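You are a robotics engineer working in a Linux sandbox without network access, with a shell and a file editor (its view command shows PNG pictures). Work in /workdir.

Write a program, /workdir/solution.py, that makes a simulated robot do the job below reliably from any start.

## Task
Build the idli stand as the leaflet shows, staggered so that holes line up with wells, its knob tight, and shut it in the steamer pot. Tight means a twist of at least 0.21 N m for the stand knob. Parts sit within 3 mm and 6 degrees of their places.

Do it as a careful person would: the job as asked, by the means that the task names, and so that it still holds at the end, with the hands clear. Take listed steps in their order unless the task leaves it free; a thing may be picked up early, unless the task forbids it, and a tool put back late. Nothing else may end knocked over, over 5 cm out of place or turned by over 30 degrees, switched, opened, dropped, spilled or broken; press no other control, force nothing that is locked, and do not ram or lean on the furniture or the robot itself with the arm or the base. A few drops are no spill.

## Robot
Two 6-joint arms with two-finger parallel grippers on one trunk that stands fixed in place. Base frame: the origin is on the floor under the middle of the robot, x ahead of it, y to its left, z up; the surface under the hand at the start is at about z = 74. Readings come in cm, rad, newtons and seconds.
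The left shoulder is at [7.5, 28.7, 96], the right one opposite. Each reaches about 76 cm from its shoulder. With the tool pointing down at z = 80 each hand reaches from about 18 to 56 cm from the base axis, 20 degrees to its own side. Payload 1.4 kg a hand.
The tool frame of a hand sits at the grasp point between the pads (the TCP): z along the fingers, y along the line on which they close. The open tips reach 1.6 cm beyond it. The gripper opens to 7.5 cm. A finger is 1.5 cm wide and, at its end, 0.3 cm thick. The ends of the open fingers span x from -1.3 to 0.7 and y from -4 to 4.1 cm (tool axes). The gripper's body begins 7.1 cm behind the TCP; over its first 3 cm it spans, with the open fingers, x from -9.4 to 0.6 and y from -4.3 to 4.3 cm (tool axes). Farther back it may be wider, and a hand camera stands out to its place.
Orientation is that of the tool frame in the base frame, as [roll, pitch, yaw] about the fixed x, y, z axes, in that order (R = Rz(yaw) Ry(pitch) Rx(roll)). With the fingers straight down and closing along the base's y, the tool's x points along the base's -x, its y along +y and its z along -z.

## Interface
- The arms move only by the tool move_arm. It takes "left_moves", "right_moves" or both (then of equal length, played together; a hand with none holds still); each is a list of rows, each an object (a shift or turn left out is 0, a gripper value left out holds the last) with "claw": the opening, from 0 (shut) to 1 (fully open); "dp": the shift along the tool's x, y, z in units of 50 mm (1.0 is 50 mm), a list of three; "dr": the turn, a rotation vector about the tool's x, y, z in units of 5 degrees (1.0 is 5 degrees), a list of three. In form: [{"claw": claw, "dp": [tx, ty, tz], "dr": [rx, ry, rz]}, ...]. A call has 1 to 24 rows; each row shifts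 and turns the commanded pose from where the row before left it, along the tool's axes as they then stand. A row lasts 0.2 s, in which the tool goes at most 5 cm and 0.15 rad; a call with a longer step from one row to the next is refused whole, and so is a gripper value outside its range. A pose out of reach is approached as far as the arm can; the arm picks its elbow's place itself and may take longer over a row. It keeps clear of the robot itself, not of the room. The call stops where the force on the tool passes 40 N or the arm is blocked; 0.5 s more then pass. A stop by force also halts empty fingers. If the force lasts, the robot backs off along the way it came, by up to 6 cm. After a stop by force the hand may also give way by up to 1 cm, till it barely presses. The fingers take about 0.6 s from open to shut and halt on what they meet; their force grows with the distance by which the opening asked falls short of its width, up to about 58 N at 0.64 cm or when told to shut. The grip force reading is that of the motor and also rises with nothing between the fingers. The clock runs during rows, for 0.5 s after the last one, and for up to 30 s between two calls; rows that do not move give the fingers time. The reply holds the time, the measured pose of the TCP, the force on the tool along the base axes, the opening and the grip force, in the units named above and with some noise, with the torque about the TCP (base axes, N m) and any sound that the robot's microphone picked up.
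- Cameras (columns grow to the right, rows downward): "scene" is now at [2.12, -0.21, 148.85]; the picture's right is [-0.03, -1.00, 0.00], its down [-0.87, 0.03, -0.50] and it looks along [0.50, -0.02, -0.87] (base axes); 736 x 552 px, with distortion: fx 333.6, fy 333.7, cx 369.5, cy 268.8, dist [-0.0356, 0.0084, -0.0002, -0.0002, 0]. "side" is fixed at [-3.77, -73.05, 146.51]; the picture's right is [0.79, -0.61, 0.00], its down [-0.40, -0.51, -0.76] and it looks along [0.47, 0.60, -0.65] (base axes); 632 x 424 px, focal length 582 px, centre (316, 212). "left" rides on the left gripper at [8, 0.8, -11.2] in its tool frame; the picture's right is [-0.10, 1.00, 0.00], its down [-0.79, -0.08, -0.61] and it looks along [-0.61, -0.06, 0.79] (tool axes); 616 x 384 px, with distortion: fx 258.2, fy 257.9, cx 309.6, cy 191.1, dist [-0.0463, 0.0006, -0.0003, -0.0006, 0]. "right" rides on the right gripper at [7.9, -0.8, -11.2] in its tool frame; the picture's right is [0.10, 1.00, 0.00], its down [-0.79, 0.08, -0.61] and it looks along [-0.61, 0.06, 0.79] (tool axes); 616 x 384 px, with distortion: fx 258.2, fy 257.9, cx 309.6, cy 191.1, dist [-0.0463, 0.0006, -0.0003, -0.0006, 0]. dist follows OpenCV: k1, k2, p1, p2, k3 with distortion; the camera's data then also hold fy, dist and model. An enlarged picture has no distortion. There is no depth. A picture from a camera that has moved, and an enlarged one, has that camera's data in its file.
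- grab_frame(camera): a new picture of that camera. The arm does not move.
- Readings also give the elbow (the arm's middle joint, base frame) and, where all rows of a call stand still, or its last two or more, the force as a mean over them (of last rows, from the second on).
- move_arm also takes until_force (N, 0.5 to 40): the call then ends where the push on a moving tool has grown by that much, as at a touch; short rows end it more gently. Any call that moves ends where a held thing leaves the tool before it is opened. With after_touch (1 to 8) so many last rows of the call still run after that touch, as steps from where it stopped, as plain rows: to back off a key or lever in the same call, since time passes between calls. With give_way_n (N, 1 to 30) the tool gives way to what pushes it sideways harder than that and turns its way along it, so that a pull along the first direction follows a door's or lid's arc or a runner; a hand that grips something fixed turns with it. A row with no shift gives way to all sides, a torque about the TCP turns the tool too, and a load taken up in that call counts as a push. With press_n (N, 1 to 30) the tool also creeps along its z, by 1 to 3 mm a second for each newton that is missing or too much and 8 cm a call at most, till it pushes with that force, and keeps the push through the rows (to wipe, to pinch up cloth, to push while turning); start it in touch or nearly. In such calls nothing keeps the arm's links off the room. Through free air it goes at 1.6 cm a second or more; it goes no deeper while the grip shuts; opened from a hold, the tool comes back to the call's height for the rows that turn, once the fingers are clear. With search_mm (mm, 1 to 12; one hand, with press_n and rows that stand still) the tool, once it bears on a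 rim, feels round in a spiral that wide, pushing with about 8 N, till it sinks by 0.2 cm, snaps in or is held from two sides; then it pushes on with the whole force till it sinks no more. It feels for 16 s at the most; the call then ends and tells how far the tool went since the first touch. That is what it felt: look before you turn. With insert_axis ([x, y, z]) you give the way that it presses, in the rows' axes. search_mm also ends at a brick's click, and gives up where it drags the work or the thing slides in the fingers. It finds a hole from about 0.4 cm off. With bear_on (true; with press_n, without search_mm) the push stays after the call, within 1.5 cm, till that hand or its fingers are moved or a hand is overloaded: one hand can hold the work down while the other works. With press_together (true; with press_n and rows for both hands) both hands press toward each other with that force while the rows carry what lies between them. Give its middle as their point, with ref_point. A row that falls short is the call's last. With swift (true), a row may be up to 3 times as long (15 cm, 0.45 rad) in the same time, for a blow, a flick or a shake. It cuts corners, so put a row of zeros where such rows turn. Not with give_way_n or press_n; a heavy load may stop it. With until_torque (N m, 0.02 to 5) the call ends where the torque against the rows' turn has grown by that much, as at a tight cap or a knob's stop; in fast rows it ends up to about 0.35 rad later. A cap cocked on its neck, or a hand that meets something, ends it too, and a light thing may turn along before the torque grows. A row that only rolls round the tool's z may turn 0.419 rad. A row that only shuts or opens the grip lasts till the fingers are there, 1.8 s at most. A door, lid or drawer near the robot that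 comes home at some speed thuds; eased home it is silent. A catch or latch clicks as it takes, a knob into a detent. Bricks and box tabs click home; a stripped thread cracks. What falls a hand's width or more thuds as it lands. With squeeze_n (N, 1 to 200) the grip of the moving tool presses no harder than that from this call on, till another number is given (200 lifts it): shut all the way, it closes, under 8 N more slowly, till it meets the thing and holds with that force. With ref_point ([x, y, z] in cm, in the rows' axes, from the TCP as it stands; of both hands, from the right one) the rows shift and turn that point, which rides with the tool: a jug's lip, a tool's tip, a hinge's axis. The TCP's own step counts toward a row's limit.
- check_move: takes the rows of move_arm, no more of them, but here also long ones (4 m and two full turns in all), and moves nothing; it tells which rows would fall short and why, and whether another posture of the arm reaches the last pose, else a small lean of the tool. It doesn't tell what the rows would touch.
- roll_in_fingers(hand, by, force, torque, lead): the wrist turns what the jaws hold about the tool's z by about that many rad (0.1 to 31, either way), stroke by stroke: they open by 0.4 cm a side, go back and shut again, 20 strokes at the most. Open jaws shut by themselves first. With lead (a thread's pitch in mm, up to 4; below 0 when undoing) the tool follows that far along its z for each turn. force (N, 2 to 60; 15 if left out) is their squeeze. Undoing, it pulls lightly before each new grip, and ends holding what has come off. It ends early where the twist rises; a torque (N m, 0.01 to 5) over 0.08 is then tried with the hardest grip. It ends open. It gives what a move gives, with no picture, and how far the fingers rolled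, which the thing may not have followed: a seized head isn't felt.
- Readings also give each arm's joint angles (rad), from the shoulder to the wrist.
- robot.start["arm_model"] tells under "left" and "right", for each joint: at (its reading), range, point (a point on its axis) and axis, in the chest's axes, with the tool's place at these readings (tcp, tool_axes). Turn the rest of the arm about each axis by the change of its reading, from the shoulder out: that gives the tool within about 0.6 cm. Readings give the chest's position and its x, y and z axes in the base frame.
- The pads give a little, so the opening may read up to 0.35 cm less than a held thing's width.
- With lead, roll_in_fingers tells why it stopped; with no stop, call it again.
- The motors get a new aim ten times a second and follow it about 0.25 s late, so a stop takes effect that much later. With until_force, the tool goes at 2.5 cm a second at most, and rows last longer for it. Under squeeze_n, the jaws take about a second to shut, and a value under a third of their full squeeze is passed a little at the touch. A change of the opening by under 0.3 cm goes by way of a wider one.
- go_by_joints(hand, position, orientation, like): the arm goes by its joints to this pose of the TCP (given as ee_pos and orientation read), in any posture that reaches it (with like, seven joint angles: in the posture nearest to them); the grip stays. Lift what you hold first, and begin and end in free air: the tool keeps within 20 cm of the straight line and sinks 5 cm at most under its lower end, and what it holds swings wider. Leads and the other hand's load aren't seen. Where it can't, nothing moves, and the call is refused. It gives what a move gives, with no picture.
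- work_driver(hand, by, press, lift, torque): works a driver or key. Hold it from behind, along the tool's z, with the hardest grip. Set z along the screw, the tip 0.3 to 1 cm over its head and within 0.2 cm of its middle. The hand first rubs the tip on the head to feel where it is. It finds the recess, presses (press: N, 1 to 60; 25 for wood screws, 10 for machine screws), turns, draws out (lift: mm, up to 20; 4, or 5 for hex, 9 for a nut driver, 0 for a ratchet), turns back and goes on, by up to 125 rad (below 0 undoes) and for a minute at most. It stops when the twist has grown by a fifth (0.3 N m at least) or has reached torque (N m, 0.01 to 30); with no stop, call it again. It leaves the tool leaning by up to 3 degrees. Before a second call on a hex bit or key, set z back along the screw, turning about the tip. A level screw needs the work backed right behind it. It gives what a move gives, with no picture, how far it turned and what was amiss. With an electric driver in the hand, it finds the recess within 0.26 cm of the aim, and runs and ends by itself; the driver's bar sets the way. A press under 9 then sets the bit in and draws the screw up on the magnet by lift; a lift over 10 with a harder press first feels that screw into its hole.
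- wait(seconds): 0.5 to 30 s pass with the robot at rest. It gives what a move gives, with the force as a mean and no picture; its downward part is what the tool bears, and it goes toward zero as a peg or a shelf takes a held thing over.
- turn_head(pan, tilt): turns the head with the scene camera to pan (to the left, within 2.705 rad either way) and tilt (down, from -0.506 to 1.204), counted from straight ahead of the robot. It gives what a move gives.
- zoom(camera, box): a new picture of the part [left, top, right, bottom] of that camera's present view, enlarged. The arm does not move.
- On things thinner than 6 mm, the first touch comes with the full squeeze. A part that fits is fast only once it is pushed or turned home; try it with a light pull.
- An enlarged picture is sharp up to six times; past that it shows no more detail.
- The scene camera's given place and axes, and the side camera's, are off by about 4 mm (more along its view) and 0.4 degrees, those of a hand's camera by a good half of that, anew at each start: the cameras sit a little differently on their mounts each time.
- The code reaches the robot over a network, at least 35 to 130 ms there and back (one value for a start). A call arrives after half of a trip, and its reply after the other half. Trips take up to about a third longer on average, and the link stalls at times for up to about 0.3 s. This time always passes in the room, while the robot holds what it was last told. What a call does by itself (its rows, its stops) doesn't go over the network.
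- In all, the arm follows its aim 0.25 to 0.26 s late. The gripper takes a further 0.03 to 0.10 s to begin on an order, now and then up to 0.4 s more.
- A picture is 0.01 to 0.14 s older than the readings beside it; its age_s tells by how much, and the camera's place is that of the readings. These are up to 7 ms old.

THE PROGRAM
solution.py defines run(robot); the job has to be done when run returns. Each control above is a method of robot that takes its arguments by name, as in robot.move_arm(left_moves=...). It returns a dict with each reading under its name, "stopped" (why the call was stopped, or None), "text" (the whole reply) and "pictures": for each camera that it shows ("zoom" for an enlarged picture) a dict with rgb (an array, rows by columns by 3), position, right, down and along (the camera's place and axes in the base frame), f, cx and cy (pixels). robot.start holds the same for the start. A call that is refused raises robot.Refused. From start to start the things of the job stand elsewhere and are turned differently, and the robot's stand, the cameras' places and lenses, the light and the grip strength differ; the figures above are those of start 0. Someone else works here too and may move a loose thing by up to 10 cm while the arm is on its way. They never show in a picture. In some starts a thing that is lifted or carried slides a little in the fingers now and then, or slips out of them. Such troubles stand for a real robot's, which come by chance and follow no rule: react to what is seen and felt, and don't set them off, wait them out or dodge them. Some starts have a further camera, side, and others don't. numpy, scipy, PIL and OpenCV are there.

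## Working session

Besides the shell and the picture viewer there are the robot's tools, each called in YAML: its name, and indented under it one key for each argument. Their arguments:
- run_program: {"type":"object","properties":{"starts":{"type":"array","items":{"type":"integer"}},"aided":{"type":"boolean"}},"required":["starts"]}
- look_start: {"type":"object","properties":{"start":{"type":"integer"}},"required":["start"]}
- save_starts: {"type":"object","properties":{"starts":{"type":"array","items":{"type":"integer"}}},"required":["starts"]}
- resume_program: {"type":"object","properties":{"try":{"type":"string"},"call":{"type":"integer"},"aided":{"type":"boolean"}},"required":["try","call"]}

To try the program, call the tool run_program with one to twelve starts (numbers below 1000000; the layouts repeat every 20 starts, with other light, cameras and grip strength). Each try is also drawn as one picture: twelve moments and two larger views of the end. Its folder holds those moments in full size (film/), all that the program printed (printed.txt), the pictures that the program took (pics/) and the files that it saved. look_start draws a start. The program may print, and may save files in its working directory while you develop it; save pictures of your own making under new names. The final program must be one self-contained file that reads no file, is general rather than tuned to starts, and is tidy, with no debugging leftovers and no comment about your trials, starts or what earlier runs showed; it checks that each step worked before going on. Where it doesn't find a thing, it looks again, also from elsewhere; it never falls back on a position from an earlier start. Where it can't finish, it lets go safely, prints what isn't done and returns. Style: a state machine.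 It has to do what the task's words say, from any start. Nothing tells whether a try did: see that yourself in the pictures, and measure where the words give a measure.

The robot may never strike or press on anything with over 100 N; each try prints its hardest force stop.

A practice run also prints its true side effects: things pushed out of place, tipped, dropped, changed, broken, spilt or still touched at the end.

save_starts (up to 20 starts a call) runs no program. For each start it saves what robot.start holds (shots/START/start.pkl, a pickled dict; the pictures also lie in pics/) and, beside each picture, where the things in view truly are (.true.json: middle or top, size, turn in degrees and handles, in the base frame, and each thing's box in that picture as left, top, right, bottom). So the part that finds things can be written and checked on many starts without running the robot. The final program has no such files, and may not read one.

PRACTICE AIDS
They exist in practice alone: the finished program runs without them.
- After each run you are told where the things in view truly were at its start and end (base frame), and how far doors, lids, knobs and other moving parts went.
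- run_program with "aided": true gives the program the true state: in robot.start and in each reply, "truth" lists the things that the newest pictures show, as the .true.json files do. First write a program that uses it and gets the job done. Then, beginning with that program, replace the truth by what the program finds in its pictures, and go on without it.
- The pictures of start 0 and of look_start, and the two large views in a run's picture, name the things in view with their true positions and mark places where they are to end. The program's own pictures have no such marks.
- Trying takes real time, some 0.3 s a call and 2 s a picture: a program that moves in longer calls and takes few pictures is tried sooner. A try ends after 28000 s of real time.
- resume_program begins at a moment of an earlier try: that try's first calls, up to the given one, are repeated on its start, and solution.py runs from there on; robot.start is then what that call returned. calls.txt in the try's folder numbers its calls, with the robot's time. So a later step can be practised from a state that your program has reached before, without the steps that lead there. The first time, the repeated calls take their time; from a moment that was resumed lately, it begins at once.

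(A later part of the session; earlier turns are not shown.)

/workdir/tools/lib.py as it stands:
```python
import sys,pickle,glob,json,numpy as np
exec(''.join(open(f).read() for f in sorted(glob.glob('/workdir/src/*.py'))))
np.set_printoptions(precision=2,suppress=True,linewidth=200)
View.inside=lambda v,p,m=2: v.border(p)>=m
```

```bash
cd /workdir && cat src/f_scene.py
```

```text
# ---------------------------------------------------------------- the scene

def spacer_at(view, guess, sigma):
    """A spacer near a guess, known by a ring that is brighter than its bore and than the ground, or None."""
    pose, share = SPACER.outline.fit(view, guess, sigma, 0.5)
    contrast = sum(view.darkness(pose.p + 1.97 * UP, radius, 0.58) for radius in (0.2, 1.1))
    return Thing(SPACER, pose) if share > 0.48 and share + contrast > 1.12 else None


def lying_spacer_at(view, guess, sigma):
    """A spacer on its side near a guess, known by its outline and the bright stripe along it, or None.

    The outline may catch on the shadow, so the stripe tells where its axis lies.
    """
    pose, share = LYING_SPACER.outline.fit(view, guess, sigma, 1.6)
    eye = pose.local(view.pose.p)
    slant, offsets = np.arctan2(eye[1], eye[2]), np.linspace(-1.1, 1.1, 23)

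    def across(places):
        return np.mean([view.grey(pose.apply([x, 0, 0] + np.outer(offsets, rot_x(-slant)[:, 1]))) for x in places], 0)

    greys, beyond = across(np.linspace(-0.7, 0.7, 7)), across([-1.4, 1.4])
    peak = 4 + np.argmax(greys[4:-4])
    ground = max(greys[max(peak - 7, 0):peak].min(), greys[peak:peak + 8].min(), beyond[peak])
    shift = offsets[peak] + 0.78 * np.sin(slant / 2)
    found = share > 0.38 and greys[peak] > max(160, 1.45 * ground)
    return Thing(LYING_SPACER, pose.shifted(shift * pose.R[:, 1])) if found else None


def lying_knob_at(view, guess):
    """The knob on its side near a guess, known by its outline and by being dark all along, or None."""
    pose, share = LYING_KNOB.outline.fit(view, guess, deviations(0.5, 0.05, 0.03, 0.1), 1.6)
    head, stem = (np.median(view.grey(pose.apply([[x, y, 0] for y in np.linspace(-width, width, 9)])))
                  for x, width in ((0, 1.2), (1.7, 0.65)))
    ground = np.median(view.grey(pose.apply(ring(3.2, -1.4, 24) + [0.8, 0, 0])))
    return Thing(LYING_KNOB, pose) if share > 0.5 and max(head, stem) < min(90, 0.7 * ground) else None


def knob_likeness(view, guess, sigma):
    """How much a thing near a guess has the knob's outline, dark rim and colourless gloss; and its pose."""
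    pose, share = KNOB.outline.fit(view, guess, sigma, 0.5)
    _, pixels, normals = KNOB.outline.in_picture(view, pose)
    outward = normals * np.sign(((pixels - pixels.mean(0)) * normals).sum(1))[:, None] * view.scale(pose.p)
    rim, ground = (view.sample((pixels + step * outward)[None])[0].mean(1) + 1 for step in (-0.25, 0.3))
    top = view.sample(view.project(np.vstack([pose.p + ring(r, 3.1) for r in (0.3, 0.6, 0.9)]))[None])[0] + 1
    rim, gloss = np.median(rim), np.percentile(top.mean(1), 90)
    dark, glossy = 1 - rim / max(gloss, np.percentile(ground, 80)), 1 - rim / gloss
    return share + dark + glossy / 2 - np.ptp(top.mean(0)) / top.mean() - max(rim - 75, 0) / 100, pose


def in_line(point, others, eye):
    """Whether a point lies on an eye's line of sight to any of some others."""
    sight = (point - eye) / np.linalg.norm(point - eye)
    return any(np.linalg.norm(np.cross(sight, point - other)) < 1.0 for other in others)


class Scene:
    """What the head's camera finds on the table while the arms are out of its way.

    Before the camera has been levelled, heights are left loose.
    """

    def __init__(self, head, back=None):
        self.back, self.eye = back or 75.0, head.lens.pose.p
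        self.sigma = deviations(0.4, 0.015, 0.002) if back else deviations(1.0, 1.0, 0.02)
        self.pot = self.lid = self.stand = self.top_plate = self.top_knob = self.knob = None
        self.plates, self.spacers, self.handles = [], [], []
        self.tiers, self.top_spacer = 0, False
        self.gather(head, [(np.array([41, y, TABLE + 1]), radius)
                           for y, radius in [(0, 100), (-38, 25), (-4, 25), (30, 25)]])
        self.overviews = self.chart.views[:1]

    def gather(self, camera, balls):
        """Adds what is still missing from a camera's pictures of some balls, each a middle and a radius."""
        self.camera, self.views = camera, []
        self.chart = Chart([camera.look(*ball) for ball in balls])
        if not self.pot:
            self.find_pot()
        self.find_plates()
        if not self.stand:
            self.find_stand()
        if not self.lid:
            self.find_lid()
        self.find_spacers(spacer_at, self.small_leads([0.77, 0.39], 1.9, 0, 0.5, 8))
        if not (self.knob or self.top_knob):
            self.find_knob()
        self.find_spacers(lying_spacer_at, self.small_leads([0.8, 0.95, 1.1], 0.9, 0.76, 0.28, 16))

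    def close(self, point, radius):
        """An enlarged picture of a ball about a point; one that is at hand will do."""
        for view in self.views:
            if view.border(view.project(point)) > radius * view.scale(point):
                return view
        self.views.append(self.camera.look(point, radius))
        return self.views[-1]

    def candidates(self, radii, heights, least, most):
        """The middles of level rings that show at any of the heights, the clearest first."""
        shrink, apart = (1, 2) if min(radii) < 1 else (2, 2 + max(radii) / 3)
        return self.in_the_open([(score, foot + height * UP) for height in heights for score, foot in
                                 self.chart.peaks(self.chart.rings(radii, height, shrink), height, least, apart)], most)

    def in_the_open(self, peaks, most):
        """The best of some scored points on the work surface.

        Those that are hidden by a thing that has been found, or stand where it does, are passed
        over; only a plate may be in the pot.
        """
        def unclaimed(middle):
            others = [thing for thing in self.things if middle[2] < TABLE + 12 or thing.kind not in (POT, POT_HANDLE)]
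            return not Room(others, self.back).hides(middle + 0.1 * UP, self.chart.eye) and all(
                flat(middle - thing.p) > (1.8 if thing.kind is STAND else max(thing.kind.radius - 2, 1.5))
                for thing in others)

        middles = [middle for _, middle in sorted(peaks, key=lambda peak: -peak[0])
                   if PLATFORM_FRONT < middle[0] < self.back and abs(middle[1]) < 70]
        return itertools.islice(filter(unclaimed, middles[:80]), most)

    def find_pot(self):
        for middle in self.candidates([8.72, 9.07], [15.44], 0.3, 3):
            view = self.close(middle, 12.5)
            pose, share = POT.outline.fit(view, Pose(middle - 15.44 * UP), self.sigma, 0.6)
            cover = self.lid_at(Pose(middle + (LID_SEAT - 15.44) * UP))
            if cover or share > 0.45:
                self.pot, self.lid = Thing(POT, pose), cover or self.lid
                self.find_handles()
                return

    def find_handles(self):
        """Looks for the dark bar of the nearer handle; where none shows, one is assumed all round."""
        view = self.close(self.pot.p + POT_RIM * UP, 11.5)
        angles = bearing(view.pose.p - self.pot.p) + np.arange(-90, 90, 3) * DEG
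        bar = np.array([[0, y, 0] for y in np.linspace(-1.5, 1.5, 7)])

        def contrast(angle):
            on, inside, outside = (view.grey(Pose(self.pot.p + 12.9 * UP, rot_z(angle)).apply(bar + [radius, 0, 0]))
                                   for radius in (11.5, 10.3, 12.7))
            return np.mean(1 - (on + 5) / (np.minimum(inside, outside) + 5))

        best = max(angles, key=contrast)
        turns = [0, np.pi] if contrast(best) > 0.25 else np.arange(12) * np.pi / 6
        self.handles = [Thing(POT_HANDLE, Pose(self.pot.p + 9.8 * heading(best + turn + side)))
                        for turn in turns for side in (-0.2, 0.2)]

    def lid_at(self, guess, sigma=deviations(0.4, 0.3, 0.04)):
        """The lid near a guess, or None. Its rim is like the pot's, so its dark knob has to show as well."""
        view = self.close(guess.apply(3 * UP), 11)
        pose, share = LID.outline.fit(view, guess, np.maximum(self.sigma, sigma), 0.8)
        found = (share > 0.5 and view.darkness(pose.apply(7.0 * UP), 1.0, 3.0) > 0.33
                 and LID.handle.fit(view, pose, deviations(0.2, 0.1, 0.002), 0.4)[1] > 0.45)
        return Thing(LID, pose) if found else None

    def find_lid(self):
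        for middle in self.candidates([9.05], [0.9], 0.35, 4):
            self.lid = self.lid_at(Pose(middle - 0.9 * UP))
            if self.lid:
                return

    def plate_at(self, guess, least=0.55):
        pose, share = PLATE.outline.fit(self.close(guess.p, 8.5), guess, deviations(1, 1, 0.03, 0.1), 0.6)
        return Thing(PLATE, pose) if share > least else None

    def find_plates(self):
        """A plate also fits, though less well, nearer along its line of sight; so only one counts on each line."""
        heights = np.r_[TRAY_FLOOR + WELL_DEPTH, plate_height(np.arange(TIERS) + 1)] + 0.1
        for middle in self.candidates([7.55], heights, 0.5, 8):
            known = [thing.p for thing in self.things if thing.kind is PLATE]
            plate = not in_line(middle, known, self.chart.eye) and self.plate_at(Pose(middle - 0.1 * UP), 0.45)
            if plate and not in_line(plate.p, known, self.chart.eye):
                self.plates.append(plate)

    def leaning_rims(self, rim, places, most):
        """The likeliest poses of an arc that leans, by an angle at most, on something near any of the places."""
        leads, known = [], [thing.p for thing in self.plates + self.stack]
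        for place in places:
            view = max(self.chart.views[1:], key=lambda view: view.border(view.project(place)))
            outline = Outline(0.25, [rim], turns=leaning(rim[0], most, self.eye - place))
            leads.append(outline.fit(view, Pose(place), deviations(5, 0.8, 0.15), 4.8))
        for pose, _ in sorted(leads, key=lambda lead: -lead[1])[:20]:
            if pose.lean < most and not in_line(pose.p, known, self.eye):
                known.append(pose.p)
                yield pose

    def find_fallen(self):
        """Looks for the lid askew on the pot, and for a missing lid or plate that leans on something."""
        table = [np.array([x, y, TABLE]) for x in np.arange(23, self.back - 3, 8) for y in range(-60, 45, 8)]
        aloft = [place + (POT_RIM - 2.5) * UP for place in table if not self.pot or flat(place - self.pot.p) < 10]
        for places, most in ((aloft, 25 * DEG), (table, 70 * DEG)):
            if not self.lid:
                leads = self.leaning_rims((9.05, 0.8, 0, 0, 130), places, most)
                self.lid = next(filter(None, (self.lid_at(lead, deviations(1, 1, 0.1)) for lead in leads)), None)
        if self.covered and not self.pot:
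            self.pot = Thing(POT, Pose(np.r_[self.lid.p[:2], TABLE]))
            self.find_handles()
        if not self.covered and len(self.plates) + self.tiers < TIERS:
            leads = self.leaning_rims((7.6, 0.1, 0, 0, 180), table, 70 * DEG)
            self.plates += itertools.islice(filter(None, map(self.plate_at, leads)), 1)

    def find_stand(self):
        """Finds the stand by its foot or by its top plate, and what else is on its rod."""
        for middle in self.candidates([5.41], [0.33], 0.6, 2):
            pose, share = STAND.outline.fit(self.close(middle + 7 * UP, 10), Pose(middle - 0.33 * UP), self.sigma, 0.6)
            if share > 0.6:
                self.stand = Thing(STAND, pose)
                break
        level = [plate for plate in self.plates if plate.pose.lean < 12 * DEG]
        highest = max(level, key=lambda plate: plate.p[2], default=None)
        if not self.stand and highest and highest.p[2] > TABLE + plate_height(1) - 1:
            self.plates.remove(highest)
            floor = TABLE + POT_FLOOR * bool(self.pot and flat(highest.p - self.pot.p) < 3)
            self.tiers = int(np.clip(round((highest.p[2] - floor - plate_height(0)) / TIER), 1, TIERS))
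            sight = highest.p - self.chart.eye
            middle = highest.p + sight * (floor + plate_height(self.tiers) - highest.p[2]) / sight[2]
            self.top_plate, self.stand = highest, Thing(STAND, Pose([middle[0], middle[1], floor]))
        if not self.stand:
            return
        seat = self.stand.p + (COLLAR_TOP + self.tiers * TIER) * UP
        view = self.close(seat + 2 * UP, 4)
        if self.tiers < TIERS:
            sleeve, bare = (outline.fit(view, Pose(seat), deviations(0.05, 0.03, 0.002), 0.1)[1]
                            for outline in (THREADED_SPACER, BARE_SEAT))
            self.top_spacer = sleeve > bare
        else:
            likeness, pose = knob_likeness(view, Pose(seat + THREAD_LENGTH / 2 * UP), deviations(0.05, 0.4, 0.002))
            self.top_knob = Thing(KNOB, pose) if likeness > 1.15 else None

    def small_leads(self, radii, height, origin, least, most):
        """For each place where a small part may be, a close view, a guess of its pose and the guess's deviations."""
        for middle in self.candidates(radii, [height], least, most):
            guess = Pose(np.r_[middle[:2], TABLE + TRAY_FLOOR / 2 + origin])
            yield self.close(middle, 3.5), guess, deviations(0.5, 0.02, 0.002, 0.1)

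    def vacant(self, pose):
        return all(flat(pose.p - thing.p) > (2.4 if thing.kind is STAND else 1.3) for thing in self.things)

    def find_spacers(self, test, leads):
        found = (spacer for spacer in itertools.starmap(test, leads) if spacer and self.vacant(spacer.pose))
        for spacer in itertools.islice(found, max(TIERS - self.tiers - self.top_spacer - len(self.spacers), 0)):
            self.spacers.append(spacer)

    def find_knob(self):
        best = 1.38
        for likeness, pose in itertools.starmap(knob_likeness, self.small_leads([1.45], 2.9, 0, 0.33, 10)):
            if likeness > best and self.vacant(pose):
                best, self.knob = likeness, Thing(KNOB, pose)
            if best > 1.65:
                return
        if not self.knob:
            blots = [(score, foot + 1.7 * UP) for score, foot in self.chart.peaks(self.chart.blots(), 1.7, 0.25, 3)]
            lying = (lying_knob_at(self.close(middle, 4.5), Pose(middle)) for middle in self.in_the_open(blots, 4))
            self.knob = next((knob for knob in lying if knob and self.vacant(knob.pose)), None)

    @property
    def things(self):
        single = [self.pot, self.lid, self.stand, self.top_plate, self.top_knob, self.knob]
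        return [thing for thing in single if thing] + self.plates + self.spacers + self.handles

    @property
    def covered(self):
        return bool(self.lid and self.lid.p[2] > TABLE + POT_RIM - 3.5)

    @property
    def potted(self):
        return bool(self.stand and self.pot and flat(self.stand.p - self.pot.p) < 3)

    @property
    def small_parts(self):
        return self.spacers + ([self.knob] if self.knob else [])

    @property
    def lacks_small_parts(self):
        return len(self.spacers) + self.tiers + self.top_spacer < TIERS or not (self.knob or self.top_knob)

    @property
    def free_plates(self):
        """The loose plates that lie under no other."""
        def under(plate, other):
            between, overlap = (plate.p + other.p) / 2, flat(plate.p - other.p) < 2 * PLATE_RADIUS
            return overlap and other.pose.local(between)[2] < plate.pose.local(between)[2]

        others = [thing for thing in self.things if thing.kind is PLATE]
        return [plate for plate in self.plates if not any(under(plate, other) for other in others)]

    @property
    def stack(self):
        """The stand and what is on it."""
        return [thing for thing in (self.stand, self.top_plate, self.top_knob) if thing]

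    @property
    def built_stand(self):
        return Thing(BUILT_STAND, Pose(self.stand.p + KNOB_SEAT * UP, rot_z(self.top_plate.pose.yaw)))

    def room(self, without=(), added=()):
        return Room([thing for thing in self.things if thing not in without] + list(added), self.back)

    def levelling(self):
        """The correction of the head's pose that lays the plates, the stand and the pot level at their heights."""
        marks = [(plate, TABLE + TRAY_FLOOR + WELL_DEPTH, 0.06, 0.3 * DEG) for plate in self.plates]
        marks += [(self.stand, TABLE, 0.12, 1.0), (self.pot, TABLE, 0.08, 1.0)]

        def correction(x):
            return Pose(self.eye + x[2] * UP, from_rotvec([x[0], x[1], 0])) @ Pose(-self.eye)

        def misfit(x):
            poses = [correction(x) @ thing.pose for thing, _, _, _ in marks]
            return np.concatenate([x[:2] / (0.5 * DEG)] + [
                np.r_[(pose.p[2] - height) / noise, pose.R[:2, 2] / wobble]
                for pose, (_, height, noise, wobble) in zip(poses, marks)])

        return correction(least_squares(misfit, np.zeros(3), loss="soft_l1").x)

    def handy_spots(self, thing, others, arms, sliding=False):
        """Where on the bare table a thing would be out of the way, in sight and in reach, the best first.

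        For sliding, the straight way there has to be bare as well.
        """
        kind, small = thing.kind, thing.kind.small
        footprint = kind.hull[kind.hull[:, 2].argmin()]
        seeds = [one.p + ring(one.kind.radius + 2.5, 0, 36) for one in (self.stand, self.lid, thing) if one]
        bare = np.any([Chart([view]).bare_table(seeds) for view in self.overviews], axis=0)
        places = Chart.CORNER + (2 * np.moveaxis(np.indices(bare.shape), 0, -1) + 0.5) * Chart.CELL
        if not small:
            bare |= flat(places - thing.p[:2]) < kind.radius + 2
        _, flaws, stats, _ = cv2.connectedComponentsWithStats((~bare).astype(np.uint8))
        bare |= stats[flaws, cv2.CC_STAT_AREA] * (2 * Chart.CELL) ** 2 < (2 if small else 10)
        bare &= (places[..., 0] < self.back) & (places[..., 0] > PLATFORM_FRONT)
        space = cv2.distanceTransform(bare.astype(np.uint8), cv2.DIST_L2, 5)[::5, ::5] * 2 * Chart.CELL
        roomy = space > flat(footprint) + (1.5 if small else 0.2)
        spots, space = np.c_[places[::5, ::5][roomy], np.full(roomy.sum(), TABLE - footprint[2])], space[roomy]

        def spread(kind):
            return PLATE_RADIUS if kind is STAND else kind.radius

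        moved = flat(spots - thing.p)
        reaches = np.array([flat(spots - arm.base) for arm in arms])
        easy_reach = 43 if kind is BUILT_STAND else 48 if small else 52
        beyond = (reaches.max(0) if kind is STAND else reaches.min(0)) - easy_reach
        cost = (0.1 * moved + np.maximum(28 - spots[:, 0], 0) + 0.5 * np.maximum(beyond, 0)
                + np.maximum(flat(footprint) + 2.5 - space, 0))
        for other in others:
            gap = flat(spots - other.p) - spread(kind) - spread(other.kind)
            wish = 5.0 if small or other.kind.small else 2.5
            cost += np.where(gap < 1.0, np.inf, 2 * np.maximum(wish - gap, 0))
        if small and self.stand:
            tower = Room([Thing(PLATE, Pose(self.stand.p + ROD_TOP * UP))], self.back)
            cost += [10 * tower.hides(spot, self.eye) for spot in spots]
        if sliding and np.isfinite(cost).any():
            free = cKDTree(spots[np.isfinite(cost)])
            for share in (0.25, 0.5, 0.75):
                cost[free.query(thing.p + share * (spots - thing.p))[0] > 0.9] = np.inf
        cost[moved < (10 if kind in (LID, STAND) and self.lacks_small_parts else 3)] = np.inf
        return [spots[k] for k in np.argsort(cost)[:30:4] if cost[k] < np.inf]
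```

```bash
cd /workdir && cat src/b_vision.py | sed -n 1,330p
```

```text
# ---------------------------------------------------------------- pictures

def picture_pose(picture):
    axes = np.column_stack([picture["right"], picture["down"], picture["along"]])
    return Pose(picture["position"], Rotation.from_matrix(axes).as_matrix())


class View:
    """A picture with its camera's pose in the world."""

    def __init__(self, picture, pose):
        self.pose = pose
        self.rgb = np.ascontiguousarray(picture["rgb"], np.uint8)
        self.size = np.array(self.rgb.shape[1::-1])
        self.focal = np.array([picture["f"], picture.get("fy", picture["f"])], float)
        self.centre = np.array([picture["cx"], picture["cy"]], float)
        self.dist = np.array(picture.get("dist", np.zeros(5)), float)

    def project(self, points):
        local = self.pose.local(points)
        xy = local[..., :2] / np.maximum(local[..., 2:], 0.1)
        if self.dist.any():
            r2 = np.minimum((xy ** 2).sum(-1, keepdims=True), 3.0)
            xy = xy * (1 + self.dist[0] * r2 + self.dist[1] * r2 ** 2)
        return xy * self.focal + self.centre

    def border(self, pixels):
        """How far pixels lie inside the picture."""
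        return np.minimum(pixels, self.size - pixels).min(-1)

    def scale(self, point):
        """Pixels to the cm at a point."""
        return self.focal[0] / max(self.pose.local(point)[2], 1.0)

    def sample(self, pixels, image=None):
        pixels = np.asarray(pixels, np.float32)
        return cv2.remap(self.rgb if image is None else image, pixels[..., 0], pixels[..., 1],
                         cv2.INTER_LINEAR, borderMode=cv2.BORDER_REPLICATE).astype(np.float32)

    def grey(self, points):
        return self.sample(self.project(points)[None])[0].mean(1)

    def darkness(self, point, radius, other):
        """How much darker a level ring about a point is than another; 1 at most."""
        dark, bright = (np.median(self.grey(point + ring(size, 0, 24))) for size in (radius, other))
        return 1 - (dark + 5) / (bright + 5)

    def dark_spots(self, point):
        """Middles of the dark spots on bright ground that would be under 1 cm wide at a point."""
        grey, width = self.rgb.mean(2), max(9, self.scale(point))
        kernel = cv2.getStructuringElement(cv2.MORPH_ELLIPSE, (int(width) | 1,) * 2)
        ground = cv2.morphologyEx(grey, cv2.MORPH_CLOSE, kernel)
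        depth = ground - grey
        mask = (depth > 0.25 * ground) & (ground > 60)
        count, labels, stats, _ = cv2.connectedComponentsWithStats(mask.astype(np.uint8))
        rows, cols = np.nonzero(mask)
        label, weight = labels[rows, cols], depth[rows, cols]
        total = np.bincount(label, weight, count) + 1e-9
        middles = np.column_stack([np.bincount(label, weight * cols, count) / total,
                                   np.bincount(label, weight * rows, count) / total])
        w, h, area = stats[:, 2], stats[:, 3], stats[:, 4]
        return middles[(area >= 4) & (np.maximum(w, h) < width) & (area > 0.45 * w * h)]


def blurred(image, sigma):
    return cv2.GaussianBlur(image.astype(np.float32), (0, 0), sigma)


def edge_field(rgb, floor=3.0):
    """Each pixel's edge as a complex number: up to 1 long, at twice the angle of its gradient."""
    squares = grey = power = 0
    for channel in cv2.split(rgb):
        soft = blurred(channel, 0.8)
        square = (cv2.Sobel(soft, -1, 1, 0, scale=0.125) + 1j * cv2.Sobel(soft, -1, 0, 1, scale=0.125)) ** 2
        squares, power, grey = squares + square, power + np.abs(square), grey + soft / 3
    return squares / (power + 3 * (floor * (0.3 + grey / 150)) ** 2)


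def refine(view, pose, twist, points, targets, normals, noise, sigma):
    """Improves the twist of a frame so that its points fall on target pixels, along the normals."""
    for _ in range(3):
        moved = pose.nudged(twist)
        world = moved.apply(points)
        pixels = view.project(world)
        slope = np.column_stack([((view.project(world + 0.01 * axis) - pixels) * normals).sum(1) / 0.01
                                 for axis in np.eye(3)])
        jacobian = np.c_[slope, np.cross(world - moved.p, slope)] * sigma / noise
        miss = ((targets - pixels) * normals).sum(1) / noise
        weighted = jacobian.T / (1 + (miss / 2) ** 2)
        twist = twist + sigma * np.linalg.solve(weighted @ jacobian + np.eye(6), weighted @ miss - twist / sigma)
    return twist


def fit_spots(view, spots, pose, points, sigma, reach, rolls=(0.0,)):
    """Moves a frame till its points fall on spots in the picture.

    sigma holds the prior's six deviations, reach how many pixels the guess may be off and rolls
    the turns of the picture to try. Returns the frame and the mask of the points that were matched.
    """
    scale = view.scale(pose.apply(points.mean(0)))
    best = pose, np.zeros(len(points), bool)
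    if len(spots) < 6:
        return best
    tree, guess, leads = cKDTree(spots), view.project(pose.apply(points)), []
    for roll in rolls:
        rolled = (guess - guess.mean(0)) @ rot_z(roll)[:2, :2] + guess.mean(0)
        shifts = (spots[None] - rolled[:, None]).reshape(-1, 2)
        shifts = shifts[np.hypot(*shifts.T) < reach]
        if len(shifts):
            votes = cKDTree(shifts).query_ball_point(shifts, 0.35 * scale, return_length=True)
            for _ in range(3):
                shift = shifts[np.argmax(votes)]
                leads.append((votes.max(), rolled + shift))
                votes = np.where(np.hypot(*(shifts - shift).T) < 0.6 * scale, 0, votes)
    tight = max(1.2, 0.06 * scale)
    for _, pixels in sorted(leads, key=lambda lead: -lead[0])[:8]:
        twist = np.zeros(6)
        for gate in (0.45 * scale, 0.45 * scale, 0.4 * scale, 0.3 * scale, 0.15 * scale, tight):
            gap, nearest = tree.query(pixels)
            used = gap < gate
            if used.sum() < 5:
                break
            twist = refine(view, pose, twist, points[used].repeat(2, 0), spots[nearest[used]].repeat(2, 0),
                           np.tile(np.eye(2), (used.sum(), 1)), 0.25 * gate, sigma)
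            pixels = view.project(pose.nudged(twist).apply(points))
        else:
            used = tree.query(pixels)[0] < tight
            if used.sum() > best[1].sum():
                best = pose.nudged(twist), used
    return best


class Outline:
    """The edges that a round thing shows.

    An arc (radius, height, bulge, first, last) runs between two angles, in degrees from its point
    nearest the camera, on both sides; a bead's outline bulges out, or in, by the bead's radius.
    A wall (radius, low, high) gives the two upright edges of a cylinder. Or else bright discs
    (middle, radius) lie round the axis and tell how the thing is turned. grain is the finest detail
    that counts; turns are the changes of a guessed pose that a search tries.
    """

    def __init__(self, grain, arcs=(), walls=(), discs=(), turns=None):
        self.grain, self.arcs, self.walls, self.discs, self.turns = grain, arcs, walls, discs, turns or yawed([0])
        self.shows_yaw = bool(discs or turns)
        self.middle = np.mean([arc[1] for arc in arcs] + [middle[2] for middle, _ in discs]) * UP

    def seen_from(self, eye):
        """Points on the edges and the edges' directions, for a camera at a point of the thing's frame."""
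        points, tangents = [], []
        for radius, height, bulge, first, last in self.arcs:
            count = int(np.clip((last - first) * DEG * radius / (3 * self.grain), 3, 60))
            angles = (first + (last - first) * (np.arange(count) + 0.5) / count) * DEG
            angles = bearing(eye) + np.r_[angles, -angles]
            out = np.column_stack([np.cos(angles), np.sin(angles), 0 * angles])
            middle, along = radius * out + height * UP, np.cross(UP, out)
            across = np.cross(along, eye - middle) * np.sign(eye[2] - height)
            points.append(middle + bulge * across / np.linalg.norm(across, axis=1, keepdims=True))
            tangents.append(along)
        for radius, low, high in self.walls:
            heights = np.linspace(low, high, int(np.clip((high - low) / (3 * self.grain), 3, 30)))
            for side in (-1, 1):
                foot = radius * heading(bearing(eye) + side * np.arccos(min(radius / flat(eye), 1)))
                points.append(foot + heights[:, None] * UP)
                tangents.append(np.tile(UP, (len(heights), 1)))
        for middle, radius in self.discs:
            points.append(middle + ring(radius, 0, 40))
            tangents.append(np.cross(UP, ring(1, 0, 40)))
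        return np.vstack(points), np.vstack(tangents)

    def in_picture(self, view, pose):
        """The edges' points in the thing's frame, their pixels and their normals in the picture."""
        points, tangents = self.seen_from(pose.local(view.pose.p))
        pixels = view.project(pose.apply(points))
        along = view.project(pose.apply(points + 0.01 * tangents)) - pixels
        return points, pixels, along[:, ::-1] * [1, -1] / (np.linalg.norm(along, axis=1, keepdims=True) + 1e-9)

    def search(self, view, pose, reach):
        """The turned pose and the shift in the picture, up to a reach in cm, that lay the outline best on edges."""
        scale = view.scale(pose.apply(self.middle))
        shrink = max(self.grain * scale / 1.2, 1.0)
        span = int(reach * scale / shrink) + 1
        field = edge_field(cv2.resize(view.rgb, None, fx=1 / shrink, fy=1 / shrink, interpolation=cv2.INTER_AREA))
        field = np.pad(field, 2 * span + 2)
        poses = [pose @ turn for turn in self.turns]
        totals = np.zeros((len(poses), 2 * span + 1, 2 * span + 1))
        for turned, total in zip(poses, totals):
            _, pixels, normals = self.in_picture(view, turned)
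            corners = np.round((pixels + 0.5) / shrink - 0.5).astype(int) + span + 2
            for (x, y), slant in zip(corners, (normals @ [1, -1j]) ** 2):
                window = field[max(y, 0):y + 2 * span + 1, max(x, 0):x + 2 * span + 1]
                if window.shape == total.shape:
                    total += (window * slant).real
        offsets = np.moveaxis(np.mgrid[-span:span + 1, -span:span + 1][::-1], 0, -1)
        totals *= 1 - 0.15 * (offsets ** 2).sum(-1) / span ** 2
        best, row, column = np.unravel_index(np.argmax(totals), totals.shape)
        return poses[best], offsets[row, column] * shrink

    def fit(self, view, pose, sigma, reach):
        """Moves a pose till the outline lies on the picture's edges; also tells what share of it does."""
        grain = max(self.grain * view.scale(pose.apply(self.middle)), 1.2)
        sigma = sigma if self.shows_yaw else np.r_[sigma[:5], 1e-3]
        soft = blurred(view.rgb, max(0.25 * grain, 0.7))
        (pose, shift), twist, share = self.search(view, pose, reach), np.zeros(6), 0.0
        for gate in np.array([7.0, 5.0, 3.0] * bool(self.discs) + [2.0, 2.0, 1.5, 1.0, 0.7, 0.5]) * grain:
            points, pixels, normals = self.in_picture(view, pose.nudged(twist))
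            pixels, shift = pixels + shift, 0
            offsets, found = nearest_edges(view, soft, pixels, normals, gate, bool(self.discs))
            if found.sum() < 8:
                return pose, 0.0
            share = found.mean()
            twist = refine(view, pose, twist, points[found], (pixels + offsets[:, None] * normals)[found],
                           normals[found], 0.4 * gate, sigma)
        return pose.nudged(twist), share


class LyingOutline(Outline):
    """The edges of a round thing that lies along the x axis of its frame.

    ends holds its outline as if it stood with +x up, and with -x up; the one that faces the camera counts.
    """

    def __init__(self, ends, turns):
        super().__init__(ends[0].grain, ends[0].arcs, turns=turns)
        self.ends, self.middle = ends, np.zeros(3)

    def seen_from(self, eye):
        axes = rot_y(np.copysign(np.pi / 2, eye[0]))
        return [vectors @ axes.T for vectors in self.ends[int(eye[0] < 0)].seen_from(eye @ axes)]


def nearest_edges(view, image, pixels, normals, gate, rising):
    """For each pixel, how far along its normal a clear edge that runs its way lies, and whether one does.

    With rising, only edges count across which the picture gets brighter along the normal.
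    """
    steps = np.linspace(-gate - 1.5, gate + 1.5, 31)
    line = pixels[:, None] + steps[:, None] * normals[:, None]

    def slope(direction):
        ahead, behind = (view.sample(line + sign * direction[:, None], image) for sign in (0.7, -0.7))
        return (ahead - behind) / (0.3 + (ahead + behind).mean(2, keepdims=True) / 300)

    across, along = slope(normals), slope(normals[:, ::-1] * [1, -1])
    across, along = np.linalg.norm(np.maximum(across, 0) if rising else across, axis=2), np.linalg.norm(along, axis=2)
    before, here, after = across[:, :-2], across[:, 1:-1], across[:, 2:]
    peaks = (here >= before) & (here > after) & (here > 4.0) & (along[:, 1:-1] < 0.55 * here)
    offsets = steps[1:-1] + (steps[1] - steps[0]) * (after - before) / np.maximum(4 * here - 2 * (before + after), 1e-6)
    merit = np.where(peaks & (np.abs(offsets) < gate), np.sqrt(here) * np.exp(-(offsets / (gate + 1)) ** 2), 0)
    best = np.arange(len(pixels)), merit.argmax(1)
    return offsets[best], (merit[best] > 0) & (view.border(pixels) > gate + 2)


class Chart:
    """The table from straight above, put together from enlarged pictures taken from one place."""

    CORNER, CELL, SHAPE = np.array([10.0, -80.0]), 0.1, (900, 1400)

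    def __init__(self, views):
        self.views, self.eye, self.fields = views, views[0].pose.p, {}
        self.rgb = np.zeros(self.SHAPE + (3,), np.uint8)
        to_table = np.array([[0, self.CELL, self.CORNER[0]], [self.CELL, 0, self.CORNER[1]], [0, 0, TABLE]])
        for view in views:
            lens = np.array([[view.focal[0], 0, view.centre[0]], [0, view.focal[1], view.centre[1]], [0, 0, 1]])
            warp = lens @ view.pose.R.T @ (to_table - np.outer(self.eye, [0, 0, 1]))
            cv2.warpPerspective(view.rgb, warp, self.SHAPE[::-1], self.rgb,
                                cv2.INTER_LINEAR | cv2.WARP_INVERSE_MAP, cv2.BORDER_TRANSPARENT)

    def swell(self, height):
        """How much larger than life the chart shows what is at a height over the table."""
        return (self.eye[2] - TABLE) / (self.eye[2] - TABLE - height)

    def field(self, shrink):
        if shrink not in self.fields:
            small = cv2.resize(self.rgb, None, fx=1 / shrink, fy=1 / shrink, interpolation=cv2.INTER_AREA)
            self.fields[shrink] = edge_field(small, 3.0 * shrink ** 0.5)
        return self.fields[shrink]

    def rings(self, radii, height, shrink):
        """For each cell, how clearly level rings at a height show about it, from 0 to 1."""
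        radii = np.array(radii) * self.swell(height) / (self.CELL * shrink)
        half = int(radii.max()) + 3
        rows, cols = np.mgrid[-half:half + 1, -half:half + 1]
        weight = sum(np.exp(-(np.hypot(rows, cols) - radius) ** 2 / 0.8) for radius in radii)
        kernel = weight / weight.sum() * np.exp(2j * np.arctan2(rows, cols))
        field = self.field(shrink)
        return sum(cv2.filter2D(part(field), -1, part(kernel), borderType=cv2.BORDER_CONSTANT)
                   for part in (np.real, np.imag))

    def blots(self):
        """For every other cell, how much darker a patch 2 cm wide about it is than its surroundings, up to 1."""
        grey = cv2.resize(self.rgb, None, fx=0.5, fy=0.5, interpolation=cv2.INTER_AREA).mean(2)
        patch = blurred(grey, 3)
        ground = cv2.morphologyEx(patch, cv2.MORPH_CLOSE, cv2.getStructuringElement(cv2.MORPH_ELLIPSE, (29, 29)))
        return (1 - (patch + 5) / (ground + 5)) * (patch < 100) + (100 - patch) / 1000

    def peaks(self, score, height, least, apart):
        """Where the feet of the things stand that score best, with their scores."""
        shrink = self.SHAPE[0] / len(score)
        size = int(apart / (self.CELL * shrink)) | 1
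        cells = np.argwhere((score > least) & (score == cv2.dilate(score, np.ones((size, size)))))
        places = self.CORNER + ((cells + 0.5) * shrink - 0.5) * self.CELL
        places = self.eye[:2] + (places - self.eye[:2]) / self.swell(height)
        return sorted(((score[tuple(cell)], np.r_[place, TABLE]) for cell, place in zip(cells, places)),
                      key=lambda peak: -peak[0])

    def bare_table(self, seeds):
        """For every other cell, whether it shows the same even surface as most of a ring of seeds."""
        small = cv2.resize(self.rgb, None, fx=0.5, fy=0.5, interpolation=cv2.INTER_AREA)
        logs = np.log(blurred(small, 0.8) + 16)
        tones = np.dstack([logs.mean(2), 2 * (logs[..., 0] - logs[..., 2])])
        rough = np.linalg.norm(cv2.morphologyEx(tones, cv2.MORPH_GRADIENT, np.ones((3, 3))), axis=2)
        even = cv2.erode((rough < 0.17).astype(np.uint8), np.ones((3, 3)))
        labels = cv2.connectedComponents(even, connectivity=4)[1]
        keep = []
        for points in seeds:
            cells = np.clip((points[:, :2] - self.CORNER) / (2 * self.CELL), 0, np.array(even.shape) - 1).astype(int)
            keep.append(np.bincount(labels[cells[:, 0], cells[:, 1]], minlength=2)[1:].argmax() + 1)
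        return np.isin(labels, keep)
```

```bash
cd /workdir && cat tools/data.py | head -40; head -30 runs/033_start240/calls.txt | cut -c1-150; ls runs/033_start240/pics | head; ls runs/033_start240/pics | wc -l; ls runs/033_start240/film; for d in runs/032_start*; do echo $d; grep -n "== put_in_pot\|== cover" $d/log.txt | tr '\n' ' ' | cut -c1-300; echo; done
```

```text
exec(open('/workdir/tools/lib.py').read())
STARTS=[20,21,23,25,26,28,32,35]
def load(s): return pickle.load(open(f'/workdir/runs/017_start{s}/data.pkl','rb'))
def view_of(d,by=None):
    rgb=cv2.imdecode(d['png'],1) if 'png' in d else d['rgb']
    pose=Pose(d['p'],d['R'])
    return View(dict(rgb=rgb,f=d['f'],fy=d['fy'],cx=d['cx'],cy=d['cy'],dist=d['dist']),pose if by is None else by@pose)
def level_of(D):
    l=[d for d in D if d['tag']=='level'][0]; return Pose(l['p'],l['R'])
def sheet(ims,cols,w,out,labels=None):
    o=[]
    for i,im in enumerate(ims):
        im=np.clip(im,0,255).astype(np.uint8)
        if im.ndim==2: im=np.dstack([im]*3)
        s=w/im.shape[1]; im=cv2.resize(np.ascontiguousarray(im[...,::-1]),(w,int(im.shape[0]*s)),interpolation=cv2.INTER_AREA if s<1 else cv2.INTER_CUBIC)
        if labels: cv2.putText(im,str(labels[i]),(4,16),0,0.5,(0,255,255),1)
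        o.append(im)
    rows=[]
    for i in range(0,len(o),cols):
        g=o[i:i+cols]; h=max(a.shape[0] for a in g); R=np.zeros((h,w*cols,3),np.uint8)
        for j,a in enumerate(g): R[:a.shape[0],j*w:j*w+w]=a
        rows.append(R)
    cv2.imwrite(out,np.vstack(rows))
def draw(v,outline,pose,im=None,col=(0,255,0),k=1):
    im=v.rgb.copy() if im is None else im
    for x,y in outline.in_picture(v,pose)[1]: cv2.circle(im,(int(round((x+.5)*k*8-4)),int(round((y+.5)*k*8-4))),10,col,-1,cv2.LINE_AA,3)
    return im
def crop(v,outline,poses,pad=1.25):
    px=outline.in_picture(v,poses[-1])[1]; c=(px.min(0)+px.max(0))/2; h=(px.max(0)-px.min(0)).max()/2*pad; k=480/(2*h)
    M=np.array([[k,0,240-k*c[0]],[0,k,240-k*c[1]]]); im=cv2.warpAffine(v.rgb,M,(480,480),flags=cv2.INTER_CUBIC)
    im=np.clip(im,0,255).astype(np.uint8)
    for pose,col in zip(poses[::-1],[(0,255,0),(255,0,255)]):
        for x,y in outline.in_picture(v,pose)[1]@M[:,:2].T+M[:,2]: cv2.circle(im,(int(round(x*8)),int(round(y*8))),9,col,-1,cv2.LINE_AA,3)
    return im[::-1,::-1] if v.pose.R[2,1]>0 else im
def best_level(s): return Pose(*pickle.load(open('/workdir/v/levels.pkl','rb'))[s])
def scatter(x,y,xl,yl,title='',col=None,size=(300,300)):
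    im=np.full((size[1],size[0],3),255,np.uint8); X=lambda v:int((v-xl[0])/(xl[1]-xl[0])*size[0]); Y=lambda v:int((yl[1]-v)/(yl[1]-yl[0])*size[1])
    cv2.line(im,(X(0),0),(X(0),size[1]),(180,)*3); cv2.line(im,(0,Y(0)),(size[0],Y(0)),(180,)*3); cv2.rectangle(im,(0,0),(size[0]-1,size[1]-1),(0,0,0))
    for i,(a,b) in enumerate(zip(x,y)): cv2.circle(im,(X(a),Y(b)),2,(0,0,200) if col is None else col[i],-1)
    cv2.putText(im,f'{title} y{yl}',(4,14),0,0.45,(0,0,0),1); return im
1 4.6 s move_arm
2 8.0 s move_arm
3 9.1 s turn_head
4 9.2 s grab_frame
5 9.2 s zoom
6 9.3 s zoom
7 9.3 s zoom
8 9.4 s zoom
9 9.6 s zoom
10 9.7 s zoom
11 10.2 s zoom
12 10.3 s zoom
13 10.5 s zoom
14 10.7 s zoom
15 10.9 s zoom
16 11.0 s zoom
17 11.2 s zoom
18 11.4 s zoom
19 11.7 s zoom
20 12.1 s zoom
21 12.2 s zoom
22 12.3 s zoom
23 12.4 s zoom
24 12.5 s zoom
25 12.6 s zoom
26 12.6 s zoom
27 12.8 s zoom
28 12.9 s zoom
29 13.2 s zoom
30 13.4 s zoom
000_left.json
000_left.png
000_right.json
000_right.png
000_scene.json
000_scene.png
000_side.json
000_side.png
005_scene.json
005_scene.png
796
00_0s.png
01_31s.png
02_67s.png
03_103s.png
04_152s.png
05_215s.png
06_268s.png
07_371s.png
08_523s.png
09_644s.png
10_756s.png
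11_851s.png
runs/032_start221
581:== put_in_pot call 525 t 674 real 1580 cpu 54 640:== put_in_pot call 578 t 729 real 1745 cpu 58 681:== put_in_pot call 615 t 763 real 1845 cpu 61 722:== put_in_pot call 650 t 795 real 1933 cpu 63 763:== put_in_pot call 687 t 829 real 2026 cpu 66 804:== cover call 721 t 859 real 2107 cpu 69 

runs/032_start222
541:== put_in_pot call 516 t 672 real 1592 cpu 52 607:== cover call 562 t 717 real 1724 cpu 56 

runs/032_start223
706:== put_in_pot call 681 t 824 real 1970 cpu 60 753:== put_in_pot call 719 t 869 real 2103 cpu 63 794:== put_in_pot call 765 t 917 real 2250 cpu 65 835:== put_in_pot call 804 t 956 real 2389 cpu 67 869:== cover call 840 t 993 real 2478 cpu 70 

runs/032_start228
655:== put_in_pot call 576 t 735 real 1719 cpu 58 714:== put_in_pot call 627 t 789 real 1882 cpu 62 743:== put_in_pot call 656 t 818 real 1962 cpu 64 782:== cover call 695 t 855 real 2061 cpu 67 

runs/032_start229
598:== put_in_pot call 570 t 650 real 1680 cpu 53 645:== put_in_pot call 609 t 688 real 1803 cpu 56 684:== put_in_pot call 654 t 726 real 1926 cpu 60 725:== put_in_pot call 698 t 763 real 2033 cpu 62 766:== put_in_pot call 745 t 803 real 2148 cpu 65 800:== cover call 778 t 829 real 2213 cpu 67 

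runs/032_start232
660:== put_in_pot call 670 t 749 real 1773 cpu 68 713:== cover call 718 t 798 real 1917 cpu 71 

runs/032_start233
667:== put_in_pot call 651 t 761 real 1781 cpu 66 713:== put_in_pot call 691 t 804 real 1905 cpu 69 767:== cover call 746 t 853 real 2028 cpu 73 

runs/032_start234
564:== put_in_pot call 535 t 707 real 1688 cpu 53 621:== put_in_pot call 580 t 759 real 1845 cpu 56 655:== cover call 610 t 789 real 1925 cpu 59 

runs/032_start235
584:== put_in_pot call 544 t 660 real 1632 cpu 59 631:== cover call 582 t 697 real 1743 cpu 62 

runs/032_start236
723:== put_in_pot call 659 t 743 real 1828 cpu 64 770:== cover call 694 t 780 real 1943 cpu 67 

runs/032_start237
579:== put_in_pot call 544 t 706 real 1680 cpu 50 638:== cover call 596 t 761 real 1845 cpu 53 

runs/032_start239
692:== put_in_pot call 645 t 819 real 1923 cpu 62 745:== cover call 686 t 862 real 2056 cpu 65 
```

```bash
cd /workdir && cat tools/lib.py; grep -n "class Head" -A48 src/d_arm.py src/*.py | head -70; ls shots | head -30; f=$(ls shots/*/pics/*scene.true.json | head -1); head -c 900 $f
```

```text
import sys,pickle,glob,json,numpy as np
exec(''.join(open(f).read() for f in sorted(glob.glob('/workdir/src/*.py'))))
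np.set_printoptions(precision=2,suppress=True,linewidth=200)
View.inside=lambda v,p,m=2: v.border(p)>=m
src/d_arm.py:255:class Head:
src/d_arm.py-256-    """The scene camera; level is the correction that its given pose needs."""
src/d_arm.py-257-
src/d_arm.py-258-    def __init__(self, robot):
src/d_arm.py-259-        self.robot = robot
src/d_arm.py-260-        self.level = Pose(np.zeros(3))
src/d_arm.py-261-        self.lens = View(robot.start["pictures"]["scene"], picture_pose(robot.start["pictures"]["scene"]))
src/d_arm.py-262-
src/d_arm.py-263-    def look(self, point=None, radius=None):
src/d_arm.py-264-        picture = take_picture(self.robot, "scene", self.lens, point, radius)
src/d_arm.py-265-        view = View(picture, self.level @ picture_pose(picture))
src/d_arm.py-266-        if point is None:
src/d_arm.py-267-            self.lens = view
src/d_arm.py-268-        return view
src/d_arm.py-269-
src/d_arm.py-270-    def correct(self, by):
src/d_arm.py-271-        self.level = by @ self.level
src/d_arm.py-272-        self.lens.pose = by @ self.lens.pose
src/d_arm.py-273-
src/d_arm.py-274-
--
src/d_arm.py:255:class Head:
src/d_arm.py-256-    """The scene camera; level is the correction that its given pose needs."""
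src/d_arm.py-257-
src/d_arm.py-258-    def __init__(self, robot):
src/d_arm.py-259-        self.robot = robot
src/d_arm.py-260-        self.level = Pose(np.zeros(3))
src/d_arm.py-261-        self.lens = View(robot.start["pictures"]["scene"], picture_pose(robot.start["pictures"]["scene"]))
src/d_arm.py-262-
src/d_arm.py-263-    def look(self, point=None, radius=None):
src/d_arm.py-264-        picture = take_picture(self.robot, "scene", self.lens, point, radius)
src/d_arm.py-265-        view = View(picture, self.level @ picture_pose(picture))
src/d_arm.py-266-        if point is None:
src/d_arm.py-267-            self.lens = view
src/d_arm.py-268-        return view
src/d_arm.py-269-
src/d_arm.py-270-    def correct(self, by):
src/d_arm.py-271-        self.level = by @ self.level
src/d_arm.py-272-        self.lens.pose = by @ self.lens.pose
src/d_arm.py-273-
src/d_arm.py-274-
0
1
10
11
12
13
14
15
16
17
18
19
2
3
4
5
6
7
8
9
{"time_s": 0.0, "things": [{"name": "idli stand", "centre": [50.1, -3.8, 82.1], "size": [11.2, 11.2, 16.3], "yaw": 79.0, "tilt": 0, "foot_top_z": [74.0, 90.3], "box": [357, 211, 400, 270]}, {"name": "spacer sleeve", "centre": [34.5, -3.1, 75.0], "size": [1.6, 1.6, 2.0], "yaw": -71.0, "tilt": 0, "foot_top_z": [74.0, 76.0], "box": [375, 299, 382, 308]}, {"name": "idli plate", "centre": [36.7, 36.1, 75.5], "size": [15.3, 15.3, 2.3], "yaw": -89.0, "tilt": 0, "foot_top_z": [74.4, 76.7], "box": [184, 270, 248, 329]}, {"name": "spacer sleeve", "centre": [26.4, -21.1, 75.0], "size": [1.6, 1.6, 2.0], "yaw": -155.0, "tilt": 0, "foot_top_z": [74.0, 76.0], "box": [453, 330, 462, 339]}, {"name": "idli plate", "centre": [36.9, 18.1, 75.5], "size": [15.3, 15.3, 2.3], "yaw": -64.0, "tilt": 0, "foot_top_z": [74.4, 76.7], "box": [259, 275, 322, 325]}, {"name": "spacer sleeve",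 "centre": [61.2, -7.6, 75.0]
```

```bash
cd /workdir && grep -n "POT\b\|POT_\|BUILT_STAND" src/c_things.py src/a_core.py | head -20; sed -n 1,200p src/c_things.py | grep -n "PLATE = \|PLATE_\|HOLES\|discs" ; ls runs/033_start240/pics | sed -n 9,30p | tr '\n' ' '; cat runs/033_start240/pics/005_scene.json; tail -90 runs/033_start240/calls.txt | awk '{printf "%s:%s ", $1,$4}'
```

```text
src/c_things.py:13:POT_RIM = 15.5
src/c_things.py:14:POT_FLOOR = 0.4
src/c_things.py:82:POT = Kind(
src/c_things.py:83:    "pot", [(9.1, POT_RIM)], outline=Outline(0.1, [(8.895, 15.44, 0.174, 0, 180), (8.895, 15.44, -0.174, 0, 180)]))
src/c_things.py:84:POT_HANDLE = Kind("pot handle", [(2.4, 13.5)])
src/c_things.py:89:BUILT_STAND = Kind(  # its heights count from the foot of its knob
12:PLATE_RADIUS = 7.65
16:STAGGER, PLATE_PERIOD = 60 * DEG, 120 * DEG
18:HOLES = np.array([radius * heading((angle + group) * DEG) + 0.1 * UP for group in (0, 120, 240)
57:PLATE = Kind(
58:    "plate", [(PLATE_RADIUS, 0.3), (0.9, HUB_HEIGHT)], [(PLATE_RADIUS, -0.2), (6.0, -WELL_DEPTH)],
59:    Outline(0.08, discs=[(well, 2.635) for well in WELLS], turns=yawed(range(-60, 60, 3))),
86:    "stand", [(5.6, 0.6), (1.0, COLLAR_TOP), (0.8, ROD_TOP)], [(5.6, 0), (PLATE_RADIUS, 2.6)],
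90:    "built stand", [(PLATE_RADIUS, -1.0), (1.5, 3.3)], [(5.6, -KNOB_SEAT), (PLATE_RADIUS, -12.0), (PLATE_RADIUS, -6.0)],
005_scene.json 005_scene.png 006_zoom.json 006_zoom.png 007_zoom.json 007_zoom.png 008_zoom.json 008_zoom.png 009_zoom.json 009_zoom.png 010_zoom.json 010_zoom.png 011_zoom.json 011_zoom.png 012_zoom.json 012_zoom.png 013_zoom.json 013_zoom.png 014_zoom.json 014_zoom.png 015_zoom.json 015_zoom.png {"position": [2.09, -0.34, 148.82], "right": [-0.0506, -0.9987, 0.0], "down": [-0.867, 0.0439, -0.4963], "along": [0.4957, -0.0251, -0.8681], "f": 401.5, "cx": 369.5, "cy": 268.8, "fy": 401.6, "dist": [-0.0356, 0.0084, -0.0002, -0.0002, 0], "model": "radial", "age_s": 0.073}717:move_arm 718:move_arm 719:move_arm 720:move_arm 721:zoom 722:zoom 723:zoom 724:zoom 725:zoom 726:zoom 727:zoom 728:zoom 729:zoom 730:zoom 731:check_move 732:move_arm 733:move_arm 734:zoom 735:move_arm 736:move_arm 737:move_arm 738:move_arm 739:move_arm 740:zoom 741:move_arm 742:move_arm 743:zoom 744:move_arm 745:move_arm 746:move_arm 747:move_arm 748:move_arm 749:zoom 750:zoom 751:zoom 752:zoom 753:zoom 754:zoom 755:zoom 756:zoom 757:zoom 758:zoom 759:check_move 760:move_arm 761:move_arm 762:zoom 763:move_arm 764:move_arm 765:move_arm 766:move_arm 767:move_arm 768:move_arm 769:move_arm 770:move_arm 771:move_arm 772:move_arm 773:move_arm 774:zoom 775:move_arm 776:move_arm 777:zoom 778:move_arm 779:move_arm 780:zoom 781:move_arm 782:move_arm 783:move_arm 784:move_arm 785:move_arm 786:move_arm 787:zoom 788:zoom 789:zoom 790:zoom 791:zoom 792:zoom 793:zoom 794:zoom 795:zoom 796:zoom 797:zoom 798:zoom 799:zoom 800:zoom 801:zoom 802:zoom 803:zoom 804:zoom 805:zoom 806:zoom 
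```

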